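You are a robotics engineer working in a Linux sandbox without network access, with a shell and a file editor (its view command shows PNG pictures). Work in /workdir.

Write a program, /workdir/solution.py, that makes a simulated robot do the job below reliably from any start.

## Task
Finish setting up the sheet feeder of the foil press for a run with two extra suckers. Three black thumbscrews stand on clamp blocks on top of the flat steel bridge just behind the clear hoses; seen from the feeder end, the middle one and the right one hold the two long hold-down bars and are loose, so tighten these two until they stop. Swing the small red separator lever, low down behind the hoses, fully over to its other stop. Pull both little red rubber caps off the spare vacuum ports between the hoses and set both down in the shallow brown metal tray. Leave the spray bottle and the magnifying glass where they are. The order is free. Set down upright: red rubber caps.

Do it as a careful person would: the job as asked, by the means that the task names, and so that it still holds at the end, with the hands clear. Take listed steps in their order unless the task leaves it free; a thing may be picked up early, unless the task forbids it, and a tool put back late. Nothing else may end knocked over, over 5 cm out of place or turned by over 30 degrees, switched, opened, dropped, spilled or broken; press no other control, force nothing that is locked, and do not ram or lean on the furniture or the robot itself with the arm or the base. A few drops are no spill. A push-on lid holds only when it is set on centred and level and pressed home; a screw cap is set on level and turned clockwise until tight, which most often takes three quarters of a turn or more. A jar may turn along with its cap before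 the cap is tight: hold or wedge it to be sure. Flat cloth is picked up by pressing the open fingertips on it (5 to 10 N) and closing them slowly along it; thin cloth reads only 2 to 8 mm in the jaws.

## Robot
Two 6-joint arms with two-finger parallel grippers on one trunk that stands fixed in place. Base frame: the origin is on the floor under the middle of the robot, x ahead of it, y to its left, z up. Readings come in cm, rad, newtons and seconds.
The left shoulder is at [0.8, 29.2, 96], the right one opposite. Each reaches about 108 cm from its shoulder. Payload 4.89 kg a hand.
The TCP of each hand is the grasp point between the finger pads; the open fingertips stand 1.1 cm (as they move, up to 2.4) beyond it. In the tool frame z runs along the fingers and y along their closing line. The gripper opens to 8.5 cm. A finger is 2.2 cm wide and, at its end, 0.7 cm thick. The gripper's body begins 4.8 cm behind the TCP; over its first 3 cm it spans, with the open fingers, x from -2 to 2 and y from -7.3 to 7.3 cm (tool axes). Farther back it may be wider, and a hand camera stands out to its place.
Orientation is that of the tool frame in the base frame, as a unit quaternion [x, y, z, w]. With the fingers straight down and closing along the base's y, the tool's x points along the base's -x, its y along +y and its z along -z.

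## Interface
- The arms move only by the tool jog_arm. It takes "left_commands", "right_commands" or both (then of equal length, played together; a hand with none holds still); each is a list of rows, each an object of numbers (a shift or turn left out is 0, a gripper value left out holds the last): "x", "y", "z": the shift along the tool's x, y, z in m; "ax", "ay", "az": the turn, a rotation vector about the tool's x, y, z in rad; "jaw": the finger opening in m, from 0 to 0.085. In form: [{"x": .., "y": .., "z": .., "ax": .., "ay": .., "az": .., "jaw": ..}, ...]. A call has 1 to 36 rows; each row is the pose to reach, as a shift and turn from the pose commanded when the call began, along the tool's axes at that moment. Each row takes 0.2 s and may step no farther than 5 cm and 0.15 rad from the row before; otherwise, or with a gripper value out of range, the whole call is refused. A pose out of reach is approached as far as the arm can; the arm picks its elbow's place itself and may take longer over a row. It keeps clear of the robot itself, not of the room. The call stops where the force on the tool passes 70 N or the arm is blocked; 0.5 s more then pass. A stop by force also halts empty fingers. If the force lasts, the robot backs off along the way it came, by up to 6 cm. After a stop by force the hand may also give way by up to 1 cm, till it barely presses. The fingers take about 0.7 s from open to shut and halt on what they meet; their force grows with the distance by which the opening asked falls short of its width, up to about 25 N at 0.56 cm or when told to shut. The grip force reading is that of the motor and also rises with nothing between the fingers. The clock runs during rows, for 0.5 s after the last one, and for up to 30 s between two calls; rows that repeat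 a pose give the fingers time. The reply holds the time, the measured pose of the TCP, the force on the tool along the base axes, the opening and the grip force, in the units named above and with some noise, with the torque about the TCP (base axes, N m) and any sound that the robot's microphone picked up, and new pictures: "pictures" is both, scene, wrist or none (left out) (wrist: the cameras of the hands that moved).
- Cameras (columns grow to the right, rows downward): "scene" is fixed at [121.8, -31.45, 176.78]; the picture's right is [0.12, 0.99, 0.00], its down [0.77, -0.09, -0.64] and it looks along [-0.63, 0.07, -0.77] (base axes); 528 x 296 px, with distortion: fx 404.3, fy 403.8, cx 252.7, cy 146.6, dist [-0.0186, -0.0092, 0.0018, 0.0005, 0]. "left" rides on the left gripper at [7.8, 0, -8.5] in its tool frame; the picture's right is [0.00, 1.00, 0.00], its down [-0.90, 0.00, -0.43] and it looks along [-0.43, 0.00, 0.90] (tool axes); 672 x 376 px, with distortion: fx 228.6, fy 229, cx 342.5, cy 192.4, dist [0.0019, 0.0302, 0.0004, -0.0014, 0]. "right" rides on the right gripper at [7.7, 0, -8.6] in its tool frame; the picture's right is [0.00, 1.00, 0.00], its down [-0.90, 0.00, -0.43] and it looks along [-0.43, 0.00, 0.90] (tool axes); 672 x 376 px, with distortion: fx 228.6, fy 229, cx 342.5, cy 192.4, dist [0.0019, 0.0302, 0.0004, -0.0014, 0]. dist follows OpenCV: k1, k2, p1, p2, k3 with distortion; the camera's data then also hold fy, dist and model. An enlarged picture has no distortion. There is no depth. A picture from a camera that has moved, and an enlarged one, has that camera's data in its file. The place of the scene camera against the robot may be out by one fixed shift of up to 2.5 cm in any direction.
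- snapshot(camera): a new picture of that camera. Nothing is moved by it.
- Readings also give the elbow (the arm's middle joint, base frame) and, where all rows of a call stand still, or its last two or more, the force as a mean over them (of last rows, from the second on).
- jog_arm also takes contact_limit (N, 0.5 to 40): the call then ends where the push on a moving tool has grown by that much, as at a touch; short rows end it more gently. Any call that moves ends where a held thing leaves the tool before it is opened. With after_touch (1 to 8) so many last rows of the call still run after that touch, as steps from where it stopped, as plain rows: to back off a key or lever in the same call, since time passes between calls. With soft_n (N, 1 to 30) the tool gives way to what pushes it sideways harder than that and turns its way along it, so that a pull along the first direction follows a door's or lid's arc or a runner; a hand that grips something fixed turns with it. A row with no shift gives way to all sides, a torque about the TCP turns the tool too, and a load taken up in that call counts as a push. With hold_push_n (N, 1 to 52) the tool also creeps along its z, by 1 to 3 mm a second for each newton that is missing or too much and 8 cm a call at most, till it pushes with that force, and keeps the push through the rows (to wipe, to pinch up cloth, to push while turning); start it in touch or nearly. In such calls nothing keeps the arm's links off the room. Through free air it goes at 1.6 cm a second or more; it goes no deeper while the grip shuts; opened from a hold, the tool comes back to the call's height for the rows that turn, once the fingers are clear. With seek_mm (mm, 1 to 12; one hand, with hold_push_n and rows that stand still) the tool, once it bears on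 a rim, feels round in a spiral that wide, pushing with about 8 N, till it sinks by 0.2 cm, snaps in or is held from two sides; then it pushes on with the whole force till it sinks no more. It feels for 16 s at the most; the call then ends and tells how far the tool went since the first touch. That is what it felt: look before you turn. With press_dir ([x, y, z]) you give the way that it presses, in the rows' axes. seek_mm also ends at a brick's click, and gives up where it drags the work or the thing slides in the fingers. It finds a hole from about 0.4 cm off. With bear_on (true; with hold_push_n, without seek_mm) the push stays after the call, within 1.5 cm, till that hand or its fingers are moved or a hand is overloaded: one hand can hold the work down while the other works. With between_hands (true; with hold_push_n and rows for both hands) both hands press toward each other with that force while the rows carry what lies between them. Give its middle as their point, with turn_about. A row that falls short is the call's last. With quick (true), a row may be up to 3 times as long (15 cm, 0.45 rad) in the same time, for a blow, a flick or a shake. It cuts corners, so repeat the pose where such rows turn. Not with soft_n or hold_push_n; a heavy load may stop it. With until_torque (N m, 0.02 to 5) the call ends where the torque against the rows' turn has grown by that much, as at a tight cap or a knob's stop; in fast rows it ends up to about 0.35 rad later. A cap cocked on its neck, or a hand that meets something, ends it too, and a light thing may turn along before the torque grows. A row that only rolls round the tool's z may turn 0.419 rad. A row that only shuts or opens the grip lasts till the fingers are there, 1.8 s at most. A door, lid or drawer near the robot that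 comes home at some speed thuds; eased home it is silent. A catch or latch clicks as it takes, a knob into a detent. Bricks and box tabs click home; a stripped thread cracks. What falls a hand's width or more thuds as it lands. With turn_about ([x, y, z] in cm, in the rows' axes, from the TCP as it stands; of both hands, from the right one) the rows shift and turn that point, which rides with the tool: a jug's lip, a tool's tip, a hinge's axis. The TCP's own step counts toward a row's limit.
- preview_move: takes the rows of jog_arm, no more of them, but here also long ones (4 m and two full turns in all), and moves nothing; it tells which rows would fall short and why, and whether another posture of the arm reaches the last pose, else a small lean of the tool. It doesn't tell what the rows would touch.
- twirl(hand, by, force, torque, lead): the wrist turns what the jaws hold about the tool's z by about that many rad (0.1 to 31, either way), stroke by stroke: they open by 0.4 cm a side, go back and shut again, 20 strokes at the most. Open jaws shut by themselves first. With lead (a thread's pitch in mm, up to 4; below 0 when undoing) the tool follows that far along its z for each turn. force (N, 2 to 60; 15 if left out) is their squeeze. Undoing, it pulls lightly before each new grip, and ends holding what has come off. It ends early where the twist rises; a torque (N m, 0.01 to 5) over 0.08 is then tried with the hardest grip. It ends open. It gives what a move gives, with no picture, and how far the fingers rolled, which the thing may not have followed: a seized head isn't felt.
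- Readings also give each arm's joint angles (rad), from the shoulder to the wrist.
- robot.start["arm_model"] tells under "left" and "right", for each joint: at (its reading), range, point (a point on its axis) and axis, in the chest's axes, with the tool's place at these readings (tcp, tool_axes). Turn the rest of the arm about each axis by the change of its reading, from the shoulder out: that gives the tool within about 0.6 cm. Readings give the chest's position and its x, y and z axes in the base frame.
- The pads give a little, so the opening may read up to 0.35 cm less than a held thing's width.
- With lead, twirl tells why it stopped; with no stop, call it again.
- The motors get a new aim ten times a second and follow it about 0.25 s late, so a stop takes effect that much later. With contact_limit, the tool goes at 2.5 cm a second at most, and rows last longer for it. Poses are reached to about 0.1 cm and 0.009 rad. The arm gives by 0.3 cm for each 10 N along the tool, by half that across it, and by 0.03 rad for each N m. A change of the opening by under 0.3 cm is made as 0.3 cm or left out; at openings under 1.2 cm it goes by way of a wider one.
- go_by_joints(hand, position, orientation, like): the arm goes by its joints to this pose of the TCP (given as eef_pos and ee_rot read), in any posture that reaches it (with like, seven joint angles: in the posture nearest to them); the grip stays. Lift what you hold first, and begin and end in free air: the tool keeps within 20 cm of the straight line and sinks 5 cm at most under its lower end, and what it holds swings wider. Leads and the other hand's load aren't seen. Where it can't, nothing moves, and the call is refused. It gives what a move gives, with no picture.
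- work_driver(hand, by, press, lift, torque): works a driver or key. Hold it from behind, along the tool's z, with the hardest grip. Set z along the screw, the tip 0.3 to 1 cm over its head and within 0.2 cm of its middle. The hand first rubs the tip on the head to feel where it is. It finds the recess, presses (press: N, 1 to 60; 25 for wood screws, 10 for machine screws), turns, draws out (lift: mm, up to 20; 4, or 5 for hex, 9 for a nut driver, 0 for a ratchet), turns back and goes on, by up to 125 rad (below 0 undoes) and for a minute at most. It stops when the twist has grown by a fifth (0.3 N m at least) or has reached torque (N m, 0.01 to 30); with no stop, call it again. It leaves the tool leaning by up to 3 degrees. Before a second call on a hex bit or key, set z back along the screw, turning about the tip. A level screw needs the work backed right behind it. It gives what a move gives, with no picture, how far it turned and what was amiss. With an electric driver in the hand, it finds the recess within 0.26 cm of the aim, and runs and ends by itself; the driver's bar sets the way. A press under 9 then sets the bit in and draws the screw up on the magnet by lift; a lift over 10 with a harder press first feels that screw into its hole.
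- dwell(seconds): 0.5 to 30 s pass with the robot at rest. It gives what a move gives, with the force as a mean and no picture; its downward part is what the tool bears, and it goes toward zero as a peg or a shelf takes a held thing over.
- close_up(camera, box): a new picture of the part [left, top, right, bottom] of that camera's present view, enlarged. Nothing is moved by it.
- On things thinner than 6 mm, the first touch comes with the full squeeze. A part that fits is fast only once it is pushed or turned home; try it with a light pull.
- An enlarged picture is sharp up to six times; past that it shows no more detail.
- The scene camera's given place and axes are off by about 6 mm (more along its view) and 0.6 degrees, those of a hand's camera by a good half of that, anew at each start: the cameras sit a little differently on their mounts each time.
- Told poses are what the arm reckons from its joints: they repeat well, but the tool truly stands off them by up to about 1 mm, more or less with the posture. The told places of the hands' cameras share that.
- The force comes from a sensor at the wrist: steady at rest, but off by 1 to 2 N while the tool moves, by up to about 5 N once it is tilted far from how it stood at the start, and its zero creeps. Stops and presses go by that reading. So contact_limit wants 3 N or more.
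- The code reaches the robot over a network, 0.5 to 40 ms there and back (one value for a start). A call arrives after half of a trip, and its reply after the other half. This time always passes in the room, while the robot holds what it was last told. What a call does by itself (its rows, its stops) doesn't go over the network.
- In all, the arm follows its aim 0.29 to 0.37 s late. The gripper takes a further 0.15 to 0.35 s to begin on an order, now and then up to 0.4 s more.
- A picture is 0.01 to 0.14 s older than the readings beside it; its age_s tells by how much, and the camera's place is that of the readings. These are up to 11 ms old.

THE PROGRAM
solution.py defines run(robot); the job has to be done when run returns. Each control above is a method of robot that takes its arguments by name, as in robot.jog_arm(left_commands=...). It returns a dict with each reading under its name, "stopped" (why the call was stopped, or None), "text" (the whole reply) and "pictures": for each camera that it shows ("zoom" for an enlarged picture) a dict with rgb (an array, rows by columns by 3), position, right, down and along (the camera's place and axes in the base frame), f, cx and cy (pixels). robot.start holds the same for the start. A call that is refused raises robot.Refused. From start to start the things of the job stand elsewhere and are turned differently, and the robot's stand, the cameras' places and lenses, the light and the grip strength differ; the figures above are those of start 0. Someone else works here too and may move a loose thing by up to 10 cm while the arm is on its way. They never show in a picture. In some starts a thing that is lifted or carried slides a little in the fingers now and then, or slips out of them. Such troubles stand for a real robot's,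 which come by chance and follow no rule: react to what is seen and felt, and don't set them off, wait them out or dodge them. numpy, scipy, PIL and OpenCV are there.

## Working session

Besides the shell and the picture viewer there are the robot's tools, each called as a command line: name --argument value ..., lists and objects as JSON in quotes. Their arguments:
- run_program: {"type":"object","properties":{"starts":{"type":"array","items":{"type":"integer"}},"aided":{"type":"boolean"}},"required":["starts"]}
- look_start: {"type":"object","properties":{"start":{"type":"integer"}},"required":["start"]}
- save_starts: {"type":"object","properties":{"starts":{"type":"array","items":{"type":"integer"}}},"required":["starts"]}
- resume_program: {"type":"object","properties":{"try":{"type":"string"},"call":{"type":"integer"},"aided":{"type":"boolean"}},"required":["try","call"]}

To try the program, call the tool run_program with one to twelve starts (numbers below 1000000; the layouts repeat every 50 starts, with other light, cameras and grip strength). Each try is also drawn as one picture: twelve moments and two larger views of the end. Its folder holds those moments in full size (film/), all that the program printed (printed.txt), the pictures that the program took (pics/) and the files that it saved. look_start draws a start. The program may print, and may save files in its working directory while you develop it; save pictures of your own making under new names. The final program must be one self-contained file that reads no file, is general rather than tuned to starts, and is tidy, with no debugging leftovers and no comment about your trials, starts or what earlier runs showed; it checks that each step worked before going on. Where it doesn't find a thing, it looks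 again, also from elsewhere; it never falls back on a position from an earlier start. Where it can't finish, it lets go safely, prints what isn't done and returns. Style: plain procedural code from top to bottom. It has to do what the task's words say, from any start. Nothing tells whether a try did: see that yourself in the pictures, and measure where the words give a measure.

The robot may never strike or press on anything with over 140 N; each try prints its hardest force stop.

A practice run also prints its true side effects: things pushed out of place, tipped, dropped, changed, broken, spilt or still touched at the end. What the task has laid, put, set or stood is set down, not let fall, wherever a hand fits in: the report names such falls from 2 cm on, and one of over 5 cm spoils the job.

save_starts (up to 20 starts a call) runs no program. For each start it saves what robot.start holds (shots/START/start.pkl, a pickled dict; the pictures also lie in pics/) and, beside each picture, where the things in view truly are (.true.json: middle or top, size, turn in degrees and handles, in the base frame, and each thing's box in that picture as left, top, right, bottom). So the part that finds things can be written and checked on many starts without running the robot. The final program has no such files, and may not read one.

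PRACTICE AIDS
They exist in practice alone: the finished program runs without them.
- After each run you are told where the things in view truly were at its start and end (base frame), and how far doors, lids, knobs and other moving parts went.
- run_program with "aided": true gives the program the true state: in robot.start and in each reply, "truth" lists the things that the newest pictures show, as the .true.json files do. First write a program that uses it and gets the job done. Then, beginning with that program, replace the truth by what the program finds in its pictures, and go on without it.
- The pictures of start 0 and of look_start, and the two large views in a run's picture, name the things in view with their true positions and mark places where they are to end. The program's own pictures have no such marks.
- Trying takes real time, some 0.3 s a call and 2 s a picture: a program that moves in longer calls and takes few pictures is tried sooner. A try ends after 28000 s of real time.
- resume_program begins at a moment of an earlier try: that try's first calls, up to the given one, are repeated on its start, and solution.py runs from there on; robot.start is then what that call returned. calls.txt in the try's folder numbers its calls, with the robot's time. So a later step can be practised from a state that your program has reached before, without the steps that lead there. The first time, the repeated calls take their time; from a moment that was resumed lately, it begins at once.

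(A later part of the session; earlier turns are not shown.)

resume_program --try "013_start657" --call 94 --aided true

```text
start 657: the program ran to its end; ended at 252 s after 49 calls; force stops 0; side effects: right red port cap was let fall 2 cm into its place; picture: runs/015_start657/film.png
truly, at the start (base frame, cm): near left bar thumbscrew middle [55.6, 71.1, 96.8], turned to 60.0 degrees (shut 0.0, open 120.0); red separator lever middle [57.6, 56.9, 92.6], turned to 0.0 degrees (shut 0.0, open 40.0); near right bar thumbscrew middle [63.0, 63.7, 96.9], turned to 60.0 degrees (shut 0.0, open 120.0); right red port cap middle [48.6, 56.1, 98.2], turned -46.0 degrees; shallow parts tray top [56.6, 26.9, 99.4], turned -45.0 degrees; left red port cap middle [43.6, 61.1, 98.2], turned -46.0 degrees; spray bottle middle [50.6, 10.5, 101.5], turned 30.0 degrees; magnifying glass middle [67.9, -5.7, 88.9], turned -40.0 degrees; spray bottle trigger middle [47.4, 8.7, 110.5], turned to -0.0 degrees (shut 0.0, open 20.0); blue suction knob middle [35.5, 87.9, 107.2], turned to 0.0 degrees (shut -120.0, open 120.0); grey sensor cable middle [40.1, 75.2, 99.1]; shallow parts tray middle [56.6, 26.9, 99.7], turned -45.0 degrees; left sucker hose middle [41.1, 66.0, 101.2]; spare clamp thumbscrew middle [47.0, 79.8, 96.9], turned to 0.0 degrees (shut 0.0, open 120.0); spare bridge clamp middle [47.6, 79.7, 94.2], slid to 0.0 (shut 0.0, open 2.0); middle sucker hose middle [48.0, 59.0, 102.2]
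truly, at the end (base frame, cm): near left bar thumbscrew middle [55.6, 71.1, 96.8], turned to -0.0 degrees (shut 0.0, open 120.0); red separator lever middle [58.3, 57.6, 92.2], turned to 40.0 degrees (shut 0.0, open 40.0); near right bar thumbscrew middle [63.0, 63.7, 96.9], turned to -0.0 degrees (shut 0.0, open 120.0); right red port cap middle [58.2, 27.8, 100.2], turned -138.0 degrees; shallow parts tray top [56.6, 26.9, 99.4], turned -45.0 degrees; left red port cap middle [54.4, 27.3, 100.3], turned -170.0 degrees; spray bottle middle [50.6, 10.5, 101.5], turned 30.0 degrees; magnifying glass middle [67.9, -5.7, 88.9], turned -40.0 degrees; shallow parts tray middle [56.6, 26.9, 99.7], turned -45.0 degrees; main vacuum hose middle [66.0, 45.6, 101.3]; spray bottle trigger middle [47.4, 8.7, 110.5], turned to -0.0 degrees (shut 0.0, open 20.0); right sucker hose middle [55.5, 51.4, 101.6]; air blast knob middle [76.3, 36.9, 94.2], turned to 0.0 degrees (shut -120.0, open 120.0); sheet gap knob middle [74.4, 51.5, 97.3], turned to 0.0 degrees (shut 0.0, open 180.0); ruler middle [72.8, 23.3, 88.1], turned 44.0 degrees; middle sucker hose middle [48.0, 59.0, 102.2]
truly, parts that move: near left bar thumbscrew turns from 0 (shut) to 120 (open) degrees: 60 at the start, -0 to 60 on the way, -0 at the end; red separator lever turns from 0 (shut) to 40 (open) degrees: 0 at the start, 0 to 40 on the way, 40 at the end; near right bar thumbscrew turns from 0 (shut) to 120 (open) degrees: 60 at the start, -0 to 60 on the way, -0 at the end; spray bottle trigger turns from 0 (shut) to 20 (open) degrees: -0 at the start, -0 to -0 on the way, -0 at the end; blue suction knob turns from -120 (shut) to 120 (open) degrees: 0 at the start, 0 to 0 on the way, 0 at the end;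 spare clamp thumbscrew turns from 0 (shut) to 120 (open) degrees: 0 at the start, 0 to 0 on the way, 0 at the end; spare bridge clamp slides from 0 (shut) to 20 (open) mm: 0 at the start, 0 to 0 on the way, 0 at the end; sucker bar slides from 0 (shut) to 8 (open) mm: -0.2 at the start, -0.2 to -0.2 on the way, -0.2 at the end
```

```bash
cd /workdir; cat > dev/lg.sh <<'EOF'
#!/bin/bash
# short view of a log
d=${1:-$(ls -d /workdir/runs/* | tail -1)}
grep -v "parts tray\|> adjust\|^rise\|^look_down\|'tilt': 21, 'yaw': -[49][61]" $d/log.txt | sed 's/ T \[[^]]*\]//; s/stopped in row \([0-9]*\) (left hand): the /STOP\1 /; s/array//g; s/match_outline//; s/  */ /g' | cut -c1-${2:-135}
EOF
chmod +x dev/lg.sh; dev/lg.sh | head -90
```

```text
clear_of_hoses t159.5 [-24.84 3.8 103.71] F [ 0.1 0.6 -1.2] w 1.04 25.5
 t162.8 [-28.56 -22.52 105.01] F [-0.1 -0. -0.3] w 1.04 25.6
grip t164.3 [-28.57 -22.47 105.08] F [ 0.1 -0.2 -0.3] w 2.52 0.0
#### dropped at [-28.5 -22. 102.4]
 * right red port cap [-28.5 -22. 100.1] {'tilt': 1, 'yaw': -138.0}
 > match_tray (True, ([-30.6, -21.4, 99.4]), 0.0) 1.2s
 > loose_caps/survey_tray up 0.77 lie 0.42 flip 0.41 at [-28.7 -21.98 99.9 ] #0 0.77 off [0.05 0.05] 1.1s
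 > loose_caps [(([-28.65, -21.95, 100.12]), None)] 1.3s
#### standing [([-28.65, -21.95, 100.12])]
pull_cap t174.0 [-22.96 9.93 104.42] F [-0. 1. -1.2] w 1.84 0.0
sight_from/pull_cap t175.3 [-20.91 10.44 100.43] F [ 0.4 1.1 -1.1] w 1.84 0.0
 * right red port cap [-28.5 -22. 100.1] {'tilt': 1, 'yaw': -138.0}
 > sight/sight_from/pull_cap at [-15.6 11.9 98.2] #0 0.74 off [-0.05 -0.06] 0.0s
pull_cap t177.3 [-20.24 10.56 100.34] F [-0.2 1.3 -2. ] w 1.84 0.1
pull_cap t179.8 [-17. 11.58 99.75] F [-2.3 1.6 -1.8] w 1.84 0.1
grip/pull_cap t181.7 [-16.96 11.58 99.75] F [-0.4 1. -2.3] w 1.08 22.6 heard: pop
pull_cap t184.2 [-17.5 11.62 101.15] F [ 1.5 0.4 -4.3] w 1.08 22.5
pull_cap t185.7 [-21.27 10.44 101.26] F [ 0.2 1.1 -2.5] w 1.08 22.4
clear_of_hoses/pull_cap t187.6 [-24.68 9.44 103.64] F [-0.1 1.1 -1.2] w 1.08 22.5
grip t189.1 [-24.68 9.44 103.64] F [-0.2 1.1 -1.3] w 2.48 0.0 heard: thud
#### dropped
 * right red port cap [-28.5 -22. 100.1] {'tilt': 1, 'yaw': -138.0}
 * left red port cap [-24.4 9.2 87.8] {'tilt': 28, 'yaw': -65.0}
 > match_tray (True, ([-30.6, -21.2, 99.4]), 0.0) 1.4s
 > loose_caps/survey_tray up 0.76 lie 0.43 flip 0.42 at [-28.93 -21.81 99.9 ] #0 0.76 off [0.05 0.05] 1.3s
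 > loose_caps [(([-28.88, -21.78, 100.12]), None)] 1.4s
 * right red port cap [-28.5 -22. 100.1] {'tilt': 1, 'yaw': -138.0}
 * left red port cap [-24.4 9.2 87.8] {'tilt': 28, 'yaw': -65.0}
 > loose_caps/fetch_from_pile up 0.55 lie 0.50 flip 0.49 at [-25.07 9.5 87.5 ] #0 0.55 off [0.09 0.17] 0.7s
 > loose_caps [(([-24.93, 9.57, 87.72]), None)] 0.8s
fetch_from_pile/settle_caps t201.9 [-26.99 9.51 114.01] F [-0. 1. -0.8] w 2.48 0.1
pinch_loose/fetch_from_pile t203.6 [-25.17 9.51 102.85] F [ 0.1 -0.4 -0.1] w 2.44 0.0
pinch_loose/fetch_from_pile/settle t209.9 [-24.4 9.46 90.65] F [ 0.2 0.1 -0.4] w 2.2 0.1
pinch_loose/fetch_from_pile/settle t213.5 [-24.35 9.51 89.53] F [-0.3 0.3 0.3] w 2.2 0.0 STOP15 force on the tool changed by as much as
pinch_loose/fetch_from_pile/settle t214.4 [-24.36 9.53 89.64] F [ 0. -0.1 -0.2] w 2.2 0.2
grip/pinch_loose/fetch_from_pile/s t215.9 [-24.35 9.52 89.64] F [0. 0. 0.] w 1.08 25.6
pinch_loose/fetch_from_pile/settle t219.4 [-25.15 9.63 102.81] F [-0.2 0.1 -0.7] w 1.08 25.7
clear_of_hoses/fetch_from_pile/set t220.9 [-24.8 8.64 103.64] F [ 0.2 1.2 -0.9] w 1.08 25.5
put_in_tray/fetch_from_pile/settle t224.2 [-31.54 -19.6 105.04] F [ 0. -0.3 0.2] w 1.08 25.7
 * right red port cap [-28.5 -22. 100.1] {'tilt': 1, 'yaw': -138.0}
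 * left red port cap [-31.4 -19.9 103.2] {'tilt': 14, 'yaw': -170.0}
 > match_tray (False, ([-30.6, -21.2, 99.4]), 0.0) 1.2s
 * right red port cap [-28.5 -22. 100.1] {'tilt': 1, 'yaw': -138.0}
 * left red port cap [-24.5 -24.4 111.7] {'tilt': 29, 'yaw': -122.0}
 > match_tray (True, ([-30.6, -21.2, 99.4]), 0.0) 1.4s
 > loose_caps/survey_tray up 0.76 lie 0.44 flip 0.42 at [-28.93 -21.79 99.9 ] #0 0.76 off [0.05 0.03] 1.1s
 > loose_caps [(([-28.89, -21.76, 100.12]), None)] 1.2s
put_in_tray/fetch_from_pile/settle t235.9 [-31.61 -20.15 103.31] F [ 0.2 -0.1 -0.1] w 1.08 25.8
put_in_tray/fetch_from_pile/settle t239.3 [-31.6 -20.15 102.16] F [ 0.2 -0.2 0.6] w 1.08 25.3 STOP14 force on the tool changed by as mu
grip/put_in_tray/fetch_from_pile/s t240.8 [-31.61 -20.14 102.17] F [-0.4 -0. -0.1] w 2.16 0.1
put_in_tray/fetch_from_pile t242.1 [-31.63 -20.14 105.17] F [-0.6 0.4 -0.3] w 2.16 0.1
 * right red port cap [-28.5 -22. 100.1] {'tilt': 1, 'yaw': -138.0}
 * left red port cap [-31.5 -19.7 100.2] {'tilt': 1, 'yaw': -170.0}
 > match_tray (True, ([-30.6, -21.2, 99.4]), 0.0) 1.5s
 > loose_caps/survey_tray up 0.76 lie 0.43 flip 0.43 at [-32.17 -19.41 99.9 ] #0 0.76 off [0.06 0.03] 1.3s
 > loose_caps/survey_tray up 0.76 lie 0.43 flip 0.42 at [-28.93 -21.79 99.9 ] #0 0.76 off [0.05 0.05] 1.3s
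 > loose_caps [(([-32.1 , -19.39, 100.12]), None), (([-28.88, -21.76, 100.12]), None)] 2.7s
#### standing [([-32.1 , -19.39, 100.12]), ([-28.88, -21.76, 100.12])]
let_go t252.3 [-24.52 -24.54 125.97] F [ 0. 0. -0.5] w 2.16 0.1
```

```bash
cd /workdir/dev; cat -n sol.py
```

```text
     1	"""Finish setting up the sheet feeder of the foil press, with the left hand and its camera.
     2	
     3	Once the press is found, places are given in the press frame: origin on the floor under the right
     4	thumbscrew, x away from the feeder end, y to the left, z up. Lengths are in cm, angles in degrees.
     5	"""
     6	import cv2
     7	import numpy as np
     8	from scipy import ndimage
     9	from scipy.optimize import least_squares
    10	from scipy.spatial.transform import Rotation
    11	
    12	# How the press is built. Where it stands, and each part's exact place, is measured in the pictures.
    13	LAYOUT = {
    14	    'middle thumbscrew': (0.0, 10.5, 97.1),
    15	    'right thumbscrew': (0.0, 0.0, 97.15),
    16	    'lever': (-8.6, -0.7, 91.1),
    17	    'right cap': (-15.6, 4.75, 98.2),
    18	    'left cap': (-15.6, 11.9, 98.2),
    19	}
    20	# Level patches by which the press is recognised: x range, y range, height, shade, weight.
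    21	PATCHES = [
    22	    ((-30.2, -19.0), (-8.8, 19.9), 87.0, 'cream', 3),
    23	    ((-37.0, -32.5), (-14.0, 26.0), 87.0, 'dark', 1),
    24	    ((-32.0, -21.0), (-14.0, -10.3), 87.0, 'dark', 1),
    25	    ((-32.0, -21.0), (22.0, 26.0), 87.0, 'dark', 1),
    26	    ((-36.0, -22.0), (25.5, 28.8), 98.8, 'dark', 1),
    27	    ((-36.0, -3.0), (30.3, 35.0), 98.8, 'light', 1),
    28	    ((-20.0, -6.0), (-24.0, -18.0), 99.0, 'light', 1),
    29	]
    30	# What lies over the pile of card, seen from the side as circles: x, z, radius.
    31	OVER_PILE = np.array([(-27.15, 91.8, 0.55), (-22.1, 90.2, 0.4), (-17.9, 91.2, 0.5), (-17.0, 95.9, 0.6),
    32	                      (-16.2, 100.0, 1.0), (-16.2, 103.0, 1.0), (-16.2, 106.0, 1.0)])
    33	PILE_TOP = 87.0
    34	PORT_TILT = -21.0
    35	LEVER_SWING = 40.0
    36	CAP_HEIGHT = 1.44
    37	CAP_RADIUS = 0.5
    38	TRAY_SIZE = (13.0, 11.3)
    39	TRAY_FLOOR = 99.4
    40	
    41	# The hand seen from the side, as boxes in the tool frame: lowest x and z, highest x and z.
    42	HAND = np.array([(-1.1, -1.3, 1.1, 2.4), (-1.5, -4.0, 1.5, -1.3), (-2.1, -7.0, 2.1, -4.0), (-6.0, -40.0, 9.5, -7.0)])
    43	CAMERA = np.array([7.8, 0.0, -8.5])
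    44	LONGEST_ARM = 81.1
    45	SHORTEST_ARM = 22.5
    46	SAFE_HEIGHT = 138.0
    47	PAD_CORNER = np.array([1.1, 0.0, 2.4])
    48	UP = np.array([0.0, 0.0, 1.0])
    49	
    50	job = {}
    51	
    52	
    53	# ---------------------------------------------------------------- geometry
    54	
    55	def turn(axis, degrees):
    56	    return Rotation.from_euler(axis, degrees, degrees=True).as_matrix()
    57	
    58	
    59	def facing(heading, pitch=0.0):
    60	    """Tool axes with the fingers down, then swung forward by pitch toward the heading."""
    61	    return turn('z', heading) @ turn('y', -pitch) @ np.diag([-1.0, 1.0, -1.0])
    62	
    63	
    64	def to_base(point):
    65	    return job['origin'] + np.asarray(point, float) @ job['axes'].T
    66	
    67	
    68	def to_press(point):
    69	    return (np.asarray(point, float) - job['origin']) @ job['axes']
    70	
    71	
    72	def bearing_of(point):
    73	    way = np.asarray(point, float) - to_press(job['shoulder'])
    74	    return np.degrees(np.arctan2(way[1], way[0]))
    75	
    76	
    77	def stretch(position, axes):
    78	    """How far the left upper arm and forearm have to span for this pose of the tool."""
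    79	    wrist = position - 24.2 * axes[:, 2] - to_press(job['shoulder'])
    80	    bearing = np.arctan2(wrist[1], wrist[0]) + np.arcsin(min(1.0, 13.4 / np.hypot(*wrist[:2])))
    81	    across = np.array([-np.sin(bearing), np.cos(bearing), 0.0])
    82	    link = np.cross(across, axes[:, 2])
    83	    link *= np.sign(link[:2] @ wrist[:2]) / np.linalg.norm(link)
    84	    return np.linalg.norm(wrist - 10.0 * link + 13.4 * across)
    85	
    86	
    87	def leaned(point, axes, offset=(0.0, 0.0, 0.0)):
    88	    """The pose that puts the tool's offset on the point, leaned outward as far as the reach demands."""
    89	    outward = turn('z', bearing_of(point))
    90	    for lean in np.arange(0.0, 70.0, 0.5):
    91	        tool = outward @ turn('y', -lean) @ outward.T @ axes
    92	        position = np.asarray(point, float) - tool @ offset
    93	        if stretch(position, tool) < LONGEST_ARM:
    94	            break
    95	    return position, tool
    96	
    97	
    98	# ---------------------------------------------------------------- moving
    99	
   100	def base_pose(hand):
   101	    reply = job['reply']
   102	    return np.array(reply[hand + '_eef_pos'], float), Rotation.from_quat(reply[hand + '_ee_rot']).as_matrix()
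   103	
   104	
   105	def tool_pose(hand='left'):
   106	    position, axes = base_pose(hand)
   107	    return to_press(position), job['axes'].T @ axes
   108	
   109	
   110	def move(poses, step=4.0, swing=0.13, jaw=None, hand='left', **options):
   111	    """Go through the poses in rows of at most step cm and swing rad. False if the arm was stopped."""
   112	    path = [job['aim'].get(hand) or base_pose(hand)]
   113	    for position, axes in poses:
   114	        start, start_axes = path[-1]
   115	        shift = to_base(position) - start
   116	        twist = Rotation.from_matrix(start_axes.T @ job['axes'] @ axes).as_rotvec()
   117	        count = int(max(np.linalg.norm(shift) / step, np.linalg.norm(twist) / swing)) + 1
   118	        for share in np.arange(1, count + 1) / count:
   119	            path.append((start + share * shift, start_axes @ Rotation.from_rotvec(share * twist).as_matrix()))
   120	    for first in range(0, len(path) - 1, 36):
   121	        (start, start_axes), *part = path[first:first + 37]
   122	        rows = []
   123	        for position, axes in part:
   124	            shift = (position - start) @ start_axes / 100
   125	            twist = Rotation.from_matrix(start_axes.T @ axes).as_rotvec()
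   126	            rows.append(dict(zip(('x', 'y', 'z', 'ax', 'ay', 'az'), [*shift.tolist(), *twist.tolist()])))
   127	            if jaw is not None:
   128	                rows[-1]['jaw'] = jaw / 100
   129	        job['reply'] = job['robot'].jog_arm(**{hand + '_commands': rows}, **options)
   130	        arrived = not job['reply']['stopped'] and 'out of reach' not in job['reply']['text']
   131	        job['aim'][hand] = part[-1] if arrived else None
   132	        if job['reply']['stopped']:
   133	            return False
   134	    return True
   135	
   136	
   137	def travel(poses, **options):
   138	    """A move through free air, where nothing should stop the arm."""
   139	    if not move(poses, **options):
   140	        raise RuntimeError(f"the arm was stopped on its way ({job['reply']['stopped']})")
   141	
   142	
   143	def grip(width):
   144	    job['reply'] = job['robot'].jog_arm(left_commands=[{'jaw': width / 100}] * 2)
   145	    return job['reply']['left_grip_width']
   146	
   147	
   148	def rise(height, hand='left'):
   149	    position, axes = tool_pose(hand)
   150	    travel([(np.append(position[:2], max(position[2], height)), axes)], hand=hand)
   151	
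   152	
   153	# ---------------------------------------------------------------- seeing
   154	
   155	def look():
   156	    """Let the hand settle and take a picture with its camera."""
   157	    job['reply'] = job['robot'].jog_arm(left_commands=[{}], pictures='wrist')
   158	    job['aim']['left'] = None
   159	    return job['reply']['pictures']['left']
   160	
   161	
   162	def lens(picture):
   163	    """Place and axes (right, down, along) of a picture's camera, with the mount's error taken out."""
   164	    axes = np.column_stack([picture['right'], picture['down'], picture['along']])
   165	    place = picture['position'] + axes @ job['mount'][:3]
   166	    return to_press(place), job['axes'].T @ axes @ Rotation.from_rotvec(job['mount'][3:]).as_matrix()
   167	
   168	
   169	def project(picture, points):
   170	    place, axes = lens(picture)
   171	    x, y, z = np.moveaxis((np.asarray(points, float) - place) @ axes, -1, 0)
   172	    x, y = x / np.maximum(z, 0.01), y / np.maximum(z, 0.01)
   173	    k1, k2, p1, p2, k3 = picture.get('dist', np.zeros(5))
   174	    r = x * x + y * y
   175	    gain = 1 + r * (k1 + r * (k2 + r * k3))
   176	    u = picture['cx'] + picture['f'] * (x * gain + 2 * p1 * x * y + p2 * (r + 2 * x * x))
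   177	    v = picture['cy'] + picture.get('fy', picture['f']) * (y * gain + p1 * (r + 2 * y * y) + 2 * p2 * x * y)
   178	    return np.stack([u, v], -1)
   179	
   180	
   181	def on_level(picture, pixels, height):
   182	    """Where the rays through the pixels meet a level plane. Nearly flat rays end far away."""
   183	    inner = np.array([[picture['f'], 0, picture['cx']], [0, picture.get('fy', picture['f']), picture['cy']], [0, 0, 1]])
   184	    bend = np.asarray(picture.get('dist', np.zeros(5)), float)
   185	    flat = cv2.undistortPoints(np.asarray(pixels, float).reshape(-1, 1, 2), inner, bend).reshape(-1, 2)
   186	    place, axes = lens(picture)
   187	    ways = np.column_stack([flat, np.ones(len(flat))]) @ axes.T
   188	    return place + ways * (height - place[2]) / np.minimum(ways[:, 2:], -0.01)
   189	
   190	
   191	def view_angles(picture):
   192	    """For each pixel, the tangents of its angles to the right of and below the camera's axis."""
   193	    v, u = np.indices(picture['rgb'].shape[:2])
   194	    return (u - picture['cx']) / picture['f'], (v - picture['cy']) / picture['f']
   195	
   196	
   197	def pixels_per_cm(picture, point):
   198	    place, axes = lens(picture)
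   199	    return picture['f'] / max((point - place) @ axes[:, 2], 0.01)
   200	
   201	
   202	def sample(image, picture, points):
   203	    pixels = project(picture, points).clip(-9, 9999).astype(np.float32)
   204	    return cv2.remap(image, pixels, None, cv2.INTER_LINEAR, borderMode=cv2.BORDER_REPLICATE)
   205	
   206	
   207	def enlarge(picture, point, radius):
   208	    """A close-up of what lies within the radius of the point, or None if that is out of view."""
   209	    centre = project(picture, point)
   210	    size = picture['rgb'].shape[1::-1]
   211	    if (centre < 10).any() or (centre + 10 > size).any():
   212	        return None
   213	    half = max(radius * pixels_per_cm(picture, point), 32)
   214	    box = [int(edge) for edge in (*np.maximum(centre - half, 0), *np.minimum(centre + half, size))]
   215	    return job['robot'].close_up(camera='left', box=box)['pictures']['zoom']
   216	
   217	
   218	def slopes(image, blur):
   219	    image = cv2.GaussianBlur(image, (0, 0), blur)
   220	    return np.dstack([cv2.Sobel(image, cv2.CV_32F, 1, 0), cv2.Sobel(image, cv2.CV_32F, 0, 1)]) * np.float32(blur / 3.2)
   221	
   222	
   223	def redness(picture):
   224	    rgb = picture['rgb'].astype(np.float32)
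   225	    return np.clip(((rgb[..., 0] - rgb[..., 1:].max(2)) / (rgb[..., 0] + 12) - 0.15) / 0.2, 0, 1)
   226	
   227	
   228	def darkness(picture):
   229	    return -np.log(picture['rgb'].astype(np.float32).mean(2) + 8)
   230	
   231	
   232	def lathe(profile):
   233	    around = np.linspace(0, 2 * np.pi, 36, endpoint=False)
   234	    return np.array([(radius * np.cos(a), radius * np.sin(a), height) for radius, height in profile for a in around])
   235	
   236	
   237	def knob_shape():
   238	    return [lathe([(1.08, -0.27), (1.08, 0.15)])]
   239	
   240	
   241	def cap_shape(axes):
   242	    return [lathe([(0.5, -0.72), (0.5, 0.3), (0.44, 0.52), (0.3, 0.66), (0.1, 0.72)]) @ axes.T]
   243	
   244	
   245	def lever_shape(swing):
   246	    blade = np.array([(x, y, z) for x in (-0.13, 0.13) for y in (-0.46, 0.46) for z in (0.0, 4.6)])
   247	    return [blade @ turn('y', swing).T, lathe([(0.26, -0.6), (0.26, 2.17)]) @ turn('x', 90).T]
   248	
   249	
   250	def match_outline(picture, shade, point, shapes, reach):
   251	    """Slide the outline of each shape (a list of convex bodies) over the edges of the shade, up to reach cm
   252	    from the point. Gives for each shape how well it fits, from 0 to 1, and the pixel of its origin."""
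   253	    scale = pixels_per_cm(picture, point)
   254	    blur = max(0.06 * scale, 1.0)
   255	    edges = slopes(shade, blur)
   256	    edges /= np.linalg.norm(edges, axis=2, keepdims=True) + 0.25
   257	    span = int(reach * scale) + 1
   258	    too_far = np.hypot(*(np.indices((2 * span + 1,) * 2) - span)) > span
   259	    fits = []
   260	    for shape in shapes:
   261	        outlines = [project(picture, point + body) for body in shape]
   262	        low = np.floor(np.vstack(outlines).min(0) - 3 * blur)
   263	        width, height = np.ceil(np.vstack(outlines).max(0) + 3 * blur - low).astype(int)
   264	        mask = np.zeros((height, width), np.uint8)
   265	        for outline in outlines:
   266	            cv2.fillConvexPoly(mask, cv2.convexHull(np.int32((outline - low) * 16)), 255, cv2.LINE_8, 4)
   267	        normals = slopes(mask / np.float32(255), blur / 2)
   268	        window = cv2.warpAffine(edges, np.column_stack([np.eye(2), span - low]), (width + 2 * span, height + 2 * span))
   269	        scores = cv2.matchTemplate(window, normals, cv2.TM_CCORR) / np.linalg.norm(normals, axis=2).sum()
   270	        scores[too_far] = 0
   271	        _, score, _, corner = cv2.minMaxLoc(scores)
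   272	        fits.append((score, project(picture, point) + corner - span))
   273	    return fits
   274	
   275	
   276	# ---------------------------------------------------------------- finding the press, its parts and the tray
   277	
   278	def shade_maps(picture):
   279	    rgb = cv2.GaussianBlur(picture['rgb'].astype(np.float32), (0, 0), 1.0) + 4
   280	    grey = rgb.mean(2)
   281	    light = np.tanh(2 * np.log(grey / (0.45 * np.percentile(grey, 90))))
   282	    yellow = (rgb[..., :2].mean(2) - rgb[..., 2]) / grey
   283	    cream = np.minimum(light, np.clip((yellow - np.median(yellow)) / 0.04 - 1, -1, 1))
   284	    x, y = view_angles(picture)
   285	    past_fingers = (y < 0.12) | ((abs(x) < 0.27) & (y < 0.55))
   286	    past_fingers[[0, -1]] = past_fingers[:, [0, -1]] = False
   287	    return {'cream': cream * past_fingers, 'light': light * past_fingers, 'dark': -light * past_fingers}
   288	
   289	
   290	def agreement(picture, maps, stands):
   291	    """How well the picture shows the patches of the press for each stand (x, y, yaw), from -1 to 1."""
   292	    cos, sin = np.cos(np.radians(stands[:, 2:])), np.sin(np.radians(stands[:, 2:]))
   293	    total = 0
   294	    for *ranges, height, shade, weight in PATCHES:
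   295	        x, y = (a.ravel() for a in np.meshgrid(*(np.linspace(a, b, int((b - a) / 2.5) + 2) for a, b in ranges)))
   296	        points = np.dstack(np.broadcast_arrays(stands[:, :1] + cos * x - sin * y, stands[:, 1:2] + sin * x + cos * y, height))
   297	        total = total + weight * sample(maps[shade], picture, points).mean(1)
   298	    return total / sum(patch[-1] for patch in PATCHES)
   299	
< truncated lines 301-479 >
...heading in job['caps'] if heading is None and wall_gaps(centre).min() > 0]
   479	
   480	
   481	def wall_gaps(point):
   482	    """How far a point is inside the tray's walls that lie toward its +x, +y, -x and -y."""
   483	    x, y, _ = (point - job['tray']) @ job['tray axes']
   484	    return np.tile(TRAY_SIZE, 2) / 2 - 0.4 - (x, y, -x, -y)
   485	
   486	
   487	# ---------------------------------------------------------------- the thumbscrews
   488	
   489	def knob_hold(head, turned, pitch, lift=0.0):
   490	    """The pose with the fingertips on a thumbscrew's head, turned clockwise about it. The camera is on top."""
   491	    axes = facing(bearing_of(head) - 5 - turned, pitch) @ turn('z', 180)
   492	    return head - 1.6 * axes[:, 2] + lift * UP, axes
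   493	
   494	
   495	def knob_stroke(head, pitch):
   496	    """Turn the gripped head clockwise by one stroke. Gives how far it went if it met its stop, else None."""
   497	    if move([knob_hold(head, turned, pitch) for turned in range(5, 36, 5)], swing=0.03, until_torque=0.2):
   498	        return None
   499	    begun, now = knob_hold(head, 0, pitch)[1][:, 1], tool_pose()[1][:, 1]
   500	    turned = np.degrees(np.arctan2(np.cross(now, begun)[2], now @ begun))
   501	    move([knob_hold(head, turned + 7, pitch)] * 2, swing=0.04)
   502	    return turned
   503	
   504	
   505	def tighten(name):
   506	    """Turn a thumbscrew stroke by stroke until it stops, and a fresh grip gets it no farther."""
   507	    for _ in range(3):
   508	        head = job['parts'][name]
   509	        pitch = next((pitch for pitch in range(46)
   510	                      if max(stretch(*knob_hold(head, turned, pitch, 2.0)) for turned in (0, 35)) < LONGEST_ARM), 45)
   511	        hovers = [leaned(*knob_hold(head, turned, pitch, lift)) for turned, lift in ((10, 7), (0, 10), (25, 5))]
   512	        if not sight_from(name, hovers, jaw=3.4, step=2.0):
   513	            continue
   514	        head = job['parts'][name]
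   515	        travel([knob_hold(head, 0, pitch, 3.0)], step=1.0)
   516	        stops = 0
   517	        if move([knob_hold(head, 0, pitch)], step=0.5, contact_limit=8):
   518	            for _ in range(30):
   519	                if not 1.8 < grip(0.0) < 2.6:
   520	                    break
   521	                turned = knob_stroke(head, pitch)
   522	                grip(3.4)
   523	                travel([knob_hold(head, 0, pitch)])
   524	                stops = 0 if turned is None else stops + 1
   525	                if stops >= 2 and turned < 22:
   526	                    break
   527	        grip(3.4)
   528	        travel([knob_hold(head, 0, pitch, 2.0), hovers[0]], step=2.0)
   529	        if stops >= 2:
   530	            return True
   531	    return False
   532	
   533	
   534	# ---------------------------------------------------------------- the lever
   535	
   536	def lever_hold(swing, lift=0.0, back=0.0):
   537	    """The pose with the end of the lever's blade between the fingertips, leaning away from hoses and bridge."""
   538	    share = swing / LEVER_SWING
   539	    axes = turn('y', 14 - 17 * share) @ turn('x', -10 - 4 * share) @ facing(90)
   540	    tip = job['parts']['lever'] + turn('y', swing) @ (-0.15, 0.0, 3.8) + (-back, 0.0, lift)
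   541	    return leaned(tip, axes, (0.0, 1.0, 2.4))
   542	
   543	
   544	def swing_lever():
   545	    """Push the lever over with the inside of a finger until it stops, and see that it stays there."""
   546	    gate = leaned((-1, -1, 103), facing(95))
   547	    travel([gate], step=2.0, jaw=2.0)
   548	    done = False
   549	    for force in (4, 6, 8, None):
   550	        if not sight_from('lever', [lever_hold(25, 4.0), lever_hold(35, 5.0), lever_hold(15, 5.0)], step=1.0):
   551	            continue
   552	        done = job['swing'] >= LEVER_SWING - 3 and force != 4
   553	        if done or force is None:
   554	            break
   555	        begin = np.clip(job['swing'], 0, LEVER_SWING - 5)
   556	        if move([lever_hold(begin, 1.8, 0.5), lever_hold(begin, 0.0, 0.5)], step=0.5, contact_limit=8):
   557	            move([lever_hold(swing) for swing in np.arange(begin, LEVER_SWING + 11, 5)], step=0.15, contact_limit=force)
   558	        position, axes = tool_pose()
   559	        travel([(position + (-0.5, 0.0, 0.2), axes), (position + (-0.5, 0.0, 2.5), axes)], step=1.0)
   560	    travel([gate, leaned((1, -1, 108), facing(100)), leaned((-1, 0, 116), facing(100)), leaned((-10, 0, 118), facing(90))], step=2.0)
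   561	    return done
   562	
   563	
   564	# ---------------------------------------------------------------- the caps
   565	
   566	def holds_cap():
   567	    return 0.6 < job['reply']['left_grip_width'] < 1.8
   568	
   569	
   570	def clear_of_hoses():
   571	    """Bring the held cap to the lane along the feeder end, where the hand is free to turn."""
   572	    move([leaned((-24.5, tool_pose()[0][1] - 1.0, 101.0), facing(0, 30), PAD_CORNER)], step=2.5)
   573	
   574	
   575	def pull_cap(name):
   576	    """Pinch a cap aslant from the feeder end, with the corners of the pads just short of its open end, and draw
   577	    it off along its port. Gives the pitch of the hand against the cap, or None if the cap stays on."""
   578	    port = turn('y', PORT_TILT) @ turn('z', 20 if name == 'left cap' else 0)
   579	    back = -(port @ facing(0, 60))[:, 2]
   580	
   581	    def hold(pitch, away=0.0, lift=0.0):
   582	        tool = port @ facing(0, pitch)
   583	        return job['parts'][name] - 0.57 * port[:, 2] - tool @ PAD_CORNER + away * back + lift * UP, tool
   584	
   585	    pitch = next((pitch for pitch in range(42, 24, -2) if stretch(*hold(pitch, 4.0)) > SHORTEST_ARM), 24)
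   586	    travel([leaned((-27, 4, 114), facing(0, 30)), hold(20, 7.0, 3.0)], jaw=1.8)
   587	    pinched = False
   588	    for _ in range(3):
   589	        if not sight_from(name, [hold(pitch, 4.0), hold(pitch - 12, 6.0, 1.0), hold(20, 7.0, 3.0)], step=2.5, jaw=1.8):
   590	            return pitch if pinched else None
   591	        travel([hold(pitch, 3.5)], step=2.5)
   592	        if move([hold(pitch)], step=0.4, contact_limit=12) and grip(0.0) < 1.4 and holds_cap():
   593	            pinched = True
   594	            position, tool = hold(pitch)
   595	            position = position + 1.6 * port[:, 2]
   596	            move([(position, tool)], step=0.2)
   597	            if holds_cap():
   598	                move([(position + 4.0 * back * (1, 1, 0), tool)], step=1.0)
   599	            if holds_cap():
   600	                clear_of_hoses()
   601	                return pitch
   602	        grip(1.8)
   603	    travel([hold(pitch, 4.0), hold(20, 7.0, 3.0)], step=1.0)
   604	    return None
   605	
   606	
   607	def free_spot():
   608	    """A place on the tray's floor away from its walls and the caps that stand in it, between hoses and bottle."""
   609	    spots = [job['tray'] + job['tray axes'] @ (x, y, 0.0) for x in np.arange(-3, 3.1, 0.5) for y in np.arange(-2, 2.1, 0.5)]
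   610	    caps = standing_caps()
   611	    wanted = (-28.5, job['tray'][1] + (1.0 if caps else -2.5))
   612	
   613	    def cost(spot):
   614	        crowding = sum(max(0.0, 3.6 - np.linalg.norm((spot - cap)[:2])) for cap in caps)
   615	        return np.linalg.norm(spot[:2] - wanted) + 10 * crowding
   616	
   617	    return min(spots, key=cost)
   618	
   619	
   620	def put_in_tray(pitch):
   621	    """Carry the held cap low to the tray, see that the tray is still there, lower the cap by touch with
   622	    the hand at this pitch, and let go."""
   623	    def hold(heading, lift):
   624	        tool = facing(heading, pitch)
   625	        return spot + lift * UP - tool @ PAD_CORNER, tool
   626	
   627	    if holds_cap():
   628	        move([leaned(free_spot() + 3.0 * UP, facing(-90, 15), PAD_CORNER)], step=2.5)
   629	    before = job['tray']
   630	    if holds_cap() and not (match_tray(look()) and np.linalg.norm(job['tray'] - before) < 1.5):
   631	        survey_tray()
   632	    spot = free_spot()
   633	    heading = next((heading for heading in range(-90, -30, 3) if stretch(*hold(heading, 3.0)) < LONGEST_ARM), -30)
   634	    if holds_cap():
   635	        move([hold(heading, 3.0), hold(heading, 1.4)], step=1.5)
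   636	    if holds_cap():
   637	        move([hold(heading, -0.8)], step=0.1, contact_limit=3)
   638	    grip(2.2)
   639	    position, tool = tool_pose()
   640	    travel([(position + 3.0 * UP, tool)], step=1.0)
   641	
   642	
   643	def pinch_loose(centre, tool, offset, run_up):
   644	    """Go down on a loose cap till the fingertips touch the floor, pinch it at this offset in the tool and lift it."""
   645	    position, forward = centre - tool @ offset, tool[:, 2]
   646	    travel([(position - run_up * forward, tool)], step=2.5, jaw=2.3)
   647	    if move([(position - 0.8 * forward, tool)], step=0.5, contact_limit=5):
   648	        move([(position + 0.7 * forward, tool)], step=0.1, contact_limit=3)
   649	        move([(tool_pose()[0] + 0.15 * UP, tool)])
   650	        grip(0.0)
   651	    move([(position - run_up * forward, tool)], step=1.0)
   652	    return holds_cap()
   653	
   654	
   655	def facing_down(heading):
   656	    """Turn the hand, fingers down, to a heading or as near to it as the wrist goes. Gives the tool's axes."""
   657	    middle = bearing_of(tool_pose()[0]) + 12
   658	    return facing(middle + np.clip((heading - middle + 180) % 360 - 180, -166, 166))
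   659	
   660	
   661	def room_over_pile(centre, tool, offset):
   662	    """The gap that the hand leaves to the rods and hoses when it holds a cap on the pile, jaws closing along the rods."""
   663	    circles = (np.insert(OVER_PILE[:, :2], 1, centre[1], axis=1) - centre) @ tool + offset
   664	    circles = circles[:, None, ::2]
   665	    outside = np.maximum(HAND[:, :2] - circles, circles - HAND[:, 2:]).clip(0)
   666	    return (np.linalg.norm(outside, axis=2).min(1) - OVER_PILE[:, 2]).min()
   667	
   668	
   669	def fetch_from_pile():
   670	    """Search the pile of card for a fallen cap, reach it between the rods and lay it in the tray."""
   671	    for place in ((-25, 3, 123), (-32, 9, 121), (-19, 0, 125)):
   672	        caps = loose_caps(look_down(place, 0), PILE_TOP, (-33, -11), (-15, 22))
   673	        if caps:
   674	            break
   675	    else:
   676	        return False
   677	    centre = caps[0][0]
   678	    holds = [(pitch, (0.8 * side, 0.0, 2.1)) for pitch in range(-20, 56, 2) for side in (-1, 1) if pitch * side >= 0]
   679	    pitch, offset = max(holds, key=lambda hold: room_over_pile(centre, facing(0, hold[0]), hold[1]))
   680	    tool = facing(0, pitch)
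   681	    if room_over_pile(centre, tool, offset) < 0.15:
   682	        return False
   683	    travel([leaned((-27, centre[1], 114), facing(0, 15))])
   684	    if pinch_loose(centre, tool, offset, 13.0):
   685	        clear_of_hoses()
   686	        put_in_tray(pitch)
   687	    return True
   688	
   689	
   690	def stand_up(centre, heading):
   691	    """Stand up a cap that lies free in the tray. One that lies by a wall, or beside the tray, is moved in first."""
   692	    gaps = wall_gaps(centre)
   693	    free = gaps.min() > 2.3
   694	    if free:
   695	        tool, offset = facing_down(heading), (PAD_CORNER[0] + 0.1 - CAP_HEIGHT / 2, 0.0, 2.0)
   696	    else:
   697	        outward = job['tray axes'] @ turn('z', 90 * np.argmin(gaps))[:, 0] * np.sign(gaps.min())
   698	        tool, offset = facing_down(np.degrees(np.arctan2(outward[1], outward[0]))), (-0.8, 0.0, 2.1)
   699	    travel([(centre + 12.0 * UP, tool)])
   700	    held = pinch_loose(centre, tool, offset, 4.0)
   701	    move([leaned(job['tray'] + (1.0, 0.0, 7.0), tool), leaned(job['tray'] + (1.0, 0.0, 7.0), facing(-35))])
   702	    if held:
   703	        put_in_tray(72 if free else 0)
   704	
   705	
   706	def settle_caps(count):
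   707	    """See that so many caps stand upright in the tray. Fetch and stand up any that has fallen."""
   708	    for _ in range(7):
   709	        if not survey_tray() or len(standing_caps()) >= count:
   710	            return
   711	        strays = [cap for cap in job['caps'] if cap[1] is not None or wall_gaps(cap[0]).min() <= 0]
   712	        if strays:
   713	            stand_up(*strays[0])
   714	        elif not fetch_from_pile():
   715	            return
   716	    survey_tray()
   717	
   718	
   719	# ---------------------------------------------------------------- the job
   720	
   721	def let_go():
   722	    """Open the fingers a little, back out along them and go up clear of the press."""
   723	    position, axes = tool_pose()
   724	    if position[2] < 108:
   725	        grip(min(job['reply']['left_grip_width'] + 1.0, 8.5))
   726	        position = position - 5 * axes[:, 2]
   727	        move([(position, axes)], step=1.0)
   728	    move([leaned(np.append(position[:2], max(position[2], 126)), axes)], step=2.5)
   729	
   730	
   731	def run(robot):
   732	    job.clear()
   733	    job.update(robot=robot, reply=robot.start, aim={}, origin=np.zeros(3), axes=np.eye(3), caps=[],
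   734	               shoulder=np.add(robot.start['arm_model']['left']['point'][0], robot.start['chest position']))
   735	    left_over = {name: f'tighten the {name}' for name in ('middle thumbscrew', 'right thumbscrew')}
   736	    left_over.update({'lever': 'swing the lever over', 'right cap': 'pull off the right cap', 'left cap': 'pull off the left cap',
   737	                      'tray': 'stand both caps in the tray'})
   738	    try:
   739	        rise(SAFE_HEIGHT, 'right')
   740	        rise(SAFE_HEIGHT, 'left')
   741	        travel([((32, -42, SAFE_HEIGHT), facing(0))], hand='right')
   742	        if not find_press():
   743	            raise RuntimeError('the feeder of the press was not found')
   744	
   745	        travel([leaned((1, 9, 112), facing(135))], jaw=3.4)
   746	        for name in ('middle thumbscrew', 'right thumbscrew'):
   747	            if tighten(name):
   748	                del left_over[name]
   749	        if swing_lever():
   750	            del left_over['lever']
   751	
   752	        travel([leaned((-22, 0, 118), facing(20))])
   753	        if not survey_tray():
   754	            raise RuntimeError('the tray was not found')
   755	        pulled = 0
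   756	        for name in ('right cap', 'left cap'):
   757	            pitch = pull_cap(name)
   758	            if pitch is not None:
   759	                del left_over[name]
   760	                pulled += 1
   761	                put_in_tray(pitch)
   762	                settle_caps(pulled)
   763	        if len(standing_caps()) == 2:
   764	            del left_over['tray']
   765	    except (RuntimeError, robot.Refused) as trouble:
   766	        print('Stopped early:', trouble)
   767	    let_go()
   768	    print('Not done: ' + '; '.join(left_over.values()) if left_over else 'All done.')
```

```bash
cd /workdir/dev; cat hook.py; cat x2.py; cat mkx.py; cat lg.sh; cat k.py; ls ../runs | tail -30
```

```text
# ======== development hook
import pickle, time, traceback, inspect
np.set_printoptions(suppress=True, precision=2, linewidth=200)
_OUT = open('log.txt', 'w'); _KEEP = []; _LOG = []
def _p(*a): print(*a, file=_OUT, flush=True)
def _who():
    return '/'.join(f.function for f in inspect.stack(0)[2:6] if f.function in globals() and f.function not in ('move', 'travel', 'run') and f.function[0] != '_')[:34]
class _Robot:
    def __init__(s, r): s.r = r; s.start = r.start; s.Refused = r.Refused
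    def __getattr__(s, k): return getattr(s.r, k)
    def jog_arm(s, **k):
        r = s.r.jog_arm(**k); hand = 'left' if 'left_commands' in k else 'right'; F = job['axes']
        extra = [l[:90 + 200 * ("reach" in l)] for l in r['text'].split('\n') if not l.startswith(('time_s', 'left_', 'right_', 'chest', 'left joints', 'right joints', 'pictures', 'truth'))]
        _LOG.append((_who(), hand, r[hand + '_eef_pos'], r[hand + '_ee_rot'], k[hand + '_commands'], r['left_grip_width']))
        if k.get('pictures'):
            _KEEP.append((_who(), r['pictures']['left'], job['origin'], job['axes'], job.get('mount'), r.get('truth')))
            for t in r.get('truth') or []:
                if ('port cap' in t['name'] or 'parts tray' in t['name']) and 'centre' in t and 'tray' in job: _p('      *', t['name'], np.round(to_press(t['centre']), 1), {q: t[q] for q in ('tilt', 'yaw') if q in t})
        else: _p(f"{_who():20s} t{r['time_s']}", to_press(r[hand + '_eef_pos']), 'F', np.round(F.T @ r[hand + '_force'], 1), 'T', F.T @ r[hand + '_torque'], 'w', r[hand + '_grip_width'], r[hand + '_finger_force'], *extra)
        return r
    def close_up(s, **k):
        r = s.r.close_up(**k); _KEEP.append(('zoom ' + _who(), r['pictures']['zoom'], job['origin'], job['axes'], job.get('mount'), None)); return r
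def _wrap(name, tell):
    f = globals()[name]
    def g(*a, **k):
        t = time.process_time(); out = f(*a, **k); _p('  >', name, tell(a, out), f'{time.process_time() - t:.1f}s'); return out
    globals()[name] = g
def _best(a, out):
    i = int(np.argmax([o[0] for o in out])); e = f' up {out[0][0]:.2f} lie {max(o[0] for o in out[1:]):.2f} flip {max(out[(i + 17 + d) % 36 + 1][0] for d in (-1, 0, 1)):.2f}' if len(out) == 37 else ''; return f'{_who()}{e} at {a[2]} #{i} {out[i][0]:.2f} off {(out[i][1] - project(a[0], a[2])) / pixels_per_cm(a[0], a[2])}'
_wrap('match_outline', _best)
_wrap('match_press', lambda a, o: (o, job['origin'], np.degrees(np.arctan2(job['axes'][1, 0], job['axes'][0, 0])).round(1).item()))
_wrap('adjust', lambda a, o: (job['origin'], np.degrees(np.arctan2(job['axes'][1, 0], job['axes'][0, 0])).round(2).item(), job['mount'][:3], np.degrees(job['mount'][3:])))
_wrap('match_tray', lambda a, o: (o, job.get('tray'), job.get('tray axes', np.eye(3))[1, 0].item()))
_wrap('knob_stroke', lambda a, o: o)
_run = run
def run(robot):
    try: _run(_Robot(robot))
    except Exception: traceback.print_exc(); traceback.print_exc(file=_OUT)
    finally: pickle.dump((_KEEP, _LOG, job['origin'], job['axes']), open('keep.pkl', 'wb'))
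_wrap('loose_caps', lambda a, o: o)
def _drop(point,heading,pitch):
    move([leaned(point,facing(heading,pitch),PAD_CORNER)],step=2.5); grip(2.5); _p('#### dropped at',point)
def _run(robot):
    _state(robot); job['caps']=[]
    clear_of_hoses()
    _drop(np.array([-28.5,-22,102.4]),-90,15)
    settle_caps(1); _p('#### standing',standing_caps())
    pitch=pull_cap('left cap')
    grip(2.5); _p('#### dropped')
    settle_caps(2); _p('#### standing',standing_caps())
    let_go()
import sys,pickle,numpy as np
K,LOG,o,F=pickle.load(open(f'/workdir/runs/{sys.argv[1]}/keep.pkl','rb'))
state=f'''
def _state(robot):
    job.update(robot=robot, reply=robot.start, aim={{}}, origin=np.array({o.tolist()}), axes=np.array({F.tolist()}), mount=np.array({K[-1][4].tolist()}), sightings=[],
               shoulder=np.array([0.8,29.2,96.0]), parts={{n: np.array(p) for n, p in LAYOUT.items()}}, tray=np.array([-30.6,-21.0,99.4]))
    job['tray axes']=np.eye(3)
'''
open('/workdir/solution.py','w').write(open('sol.py').read()+open('hook.py').read()+state+open(sys.argv[2]).read())
#!/bin/bash
# short view of a log
d=${1:-$(ls -d /workdir/runs/* | tail -1)}
grep -v "parts tray\|> adjust\|^rise\|^look_down\|'tilt': 21, 'yaw': -[49][61]" $d/log.txt | sed 's/ T \[[^]]*\]//; s/stopped in row \([0-9]*\) (left hand): the /STOP\1 /; s/array//g; s/match_outline//; s/  */ /g' | cut -c1-${2:-135}
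import pickle,glob,sys,numpy as np,cv2
from mont import mont
np.set_printoptions(precision=2,suppress=True,linewidth=200)
def keeps(pat):
    for d in sorted(glob.glob('/workdir/runs/'+pat)):
        yield d.split('/')[-1],pickle.load(open(d+'/keep.pkl','rb'))
if __name__=='__main__':
    ims=[]
    for s,(K,LOG,o,F) in keeps(sys.argv[1]):
        for i,k in enumerate(K):
            if any(k[0].startswith(w) for w in sys.argv[2].split(',')):
                im=np.ascontiguousarray(k[1]['rgb'][:,:,::-1]); cv2.putText(im,f'{s[9:]} {i}',(5,25),0,.9,(0,255,0),2); ims.append(im)
    mont(ims,'/tmp/m.png',int(sys.argv[3]),float(sys.argv[4]))
007_start10
008_start0
008_start1
009_start1
010_start0
010_start54
011_start109
011_start156
011_start203
011_start267
011_start321
011_start388
011_start419
011_start58
012_start100
012_start321
013_start1020
013_start1073
013_start501
013_start552
013_start606
013_start657
013_start708
013_start761
013_start812
013_start864
013_start915
013_start968
014_start657
015_start657
```

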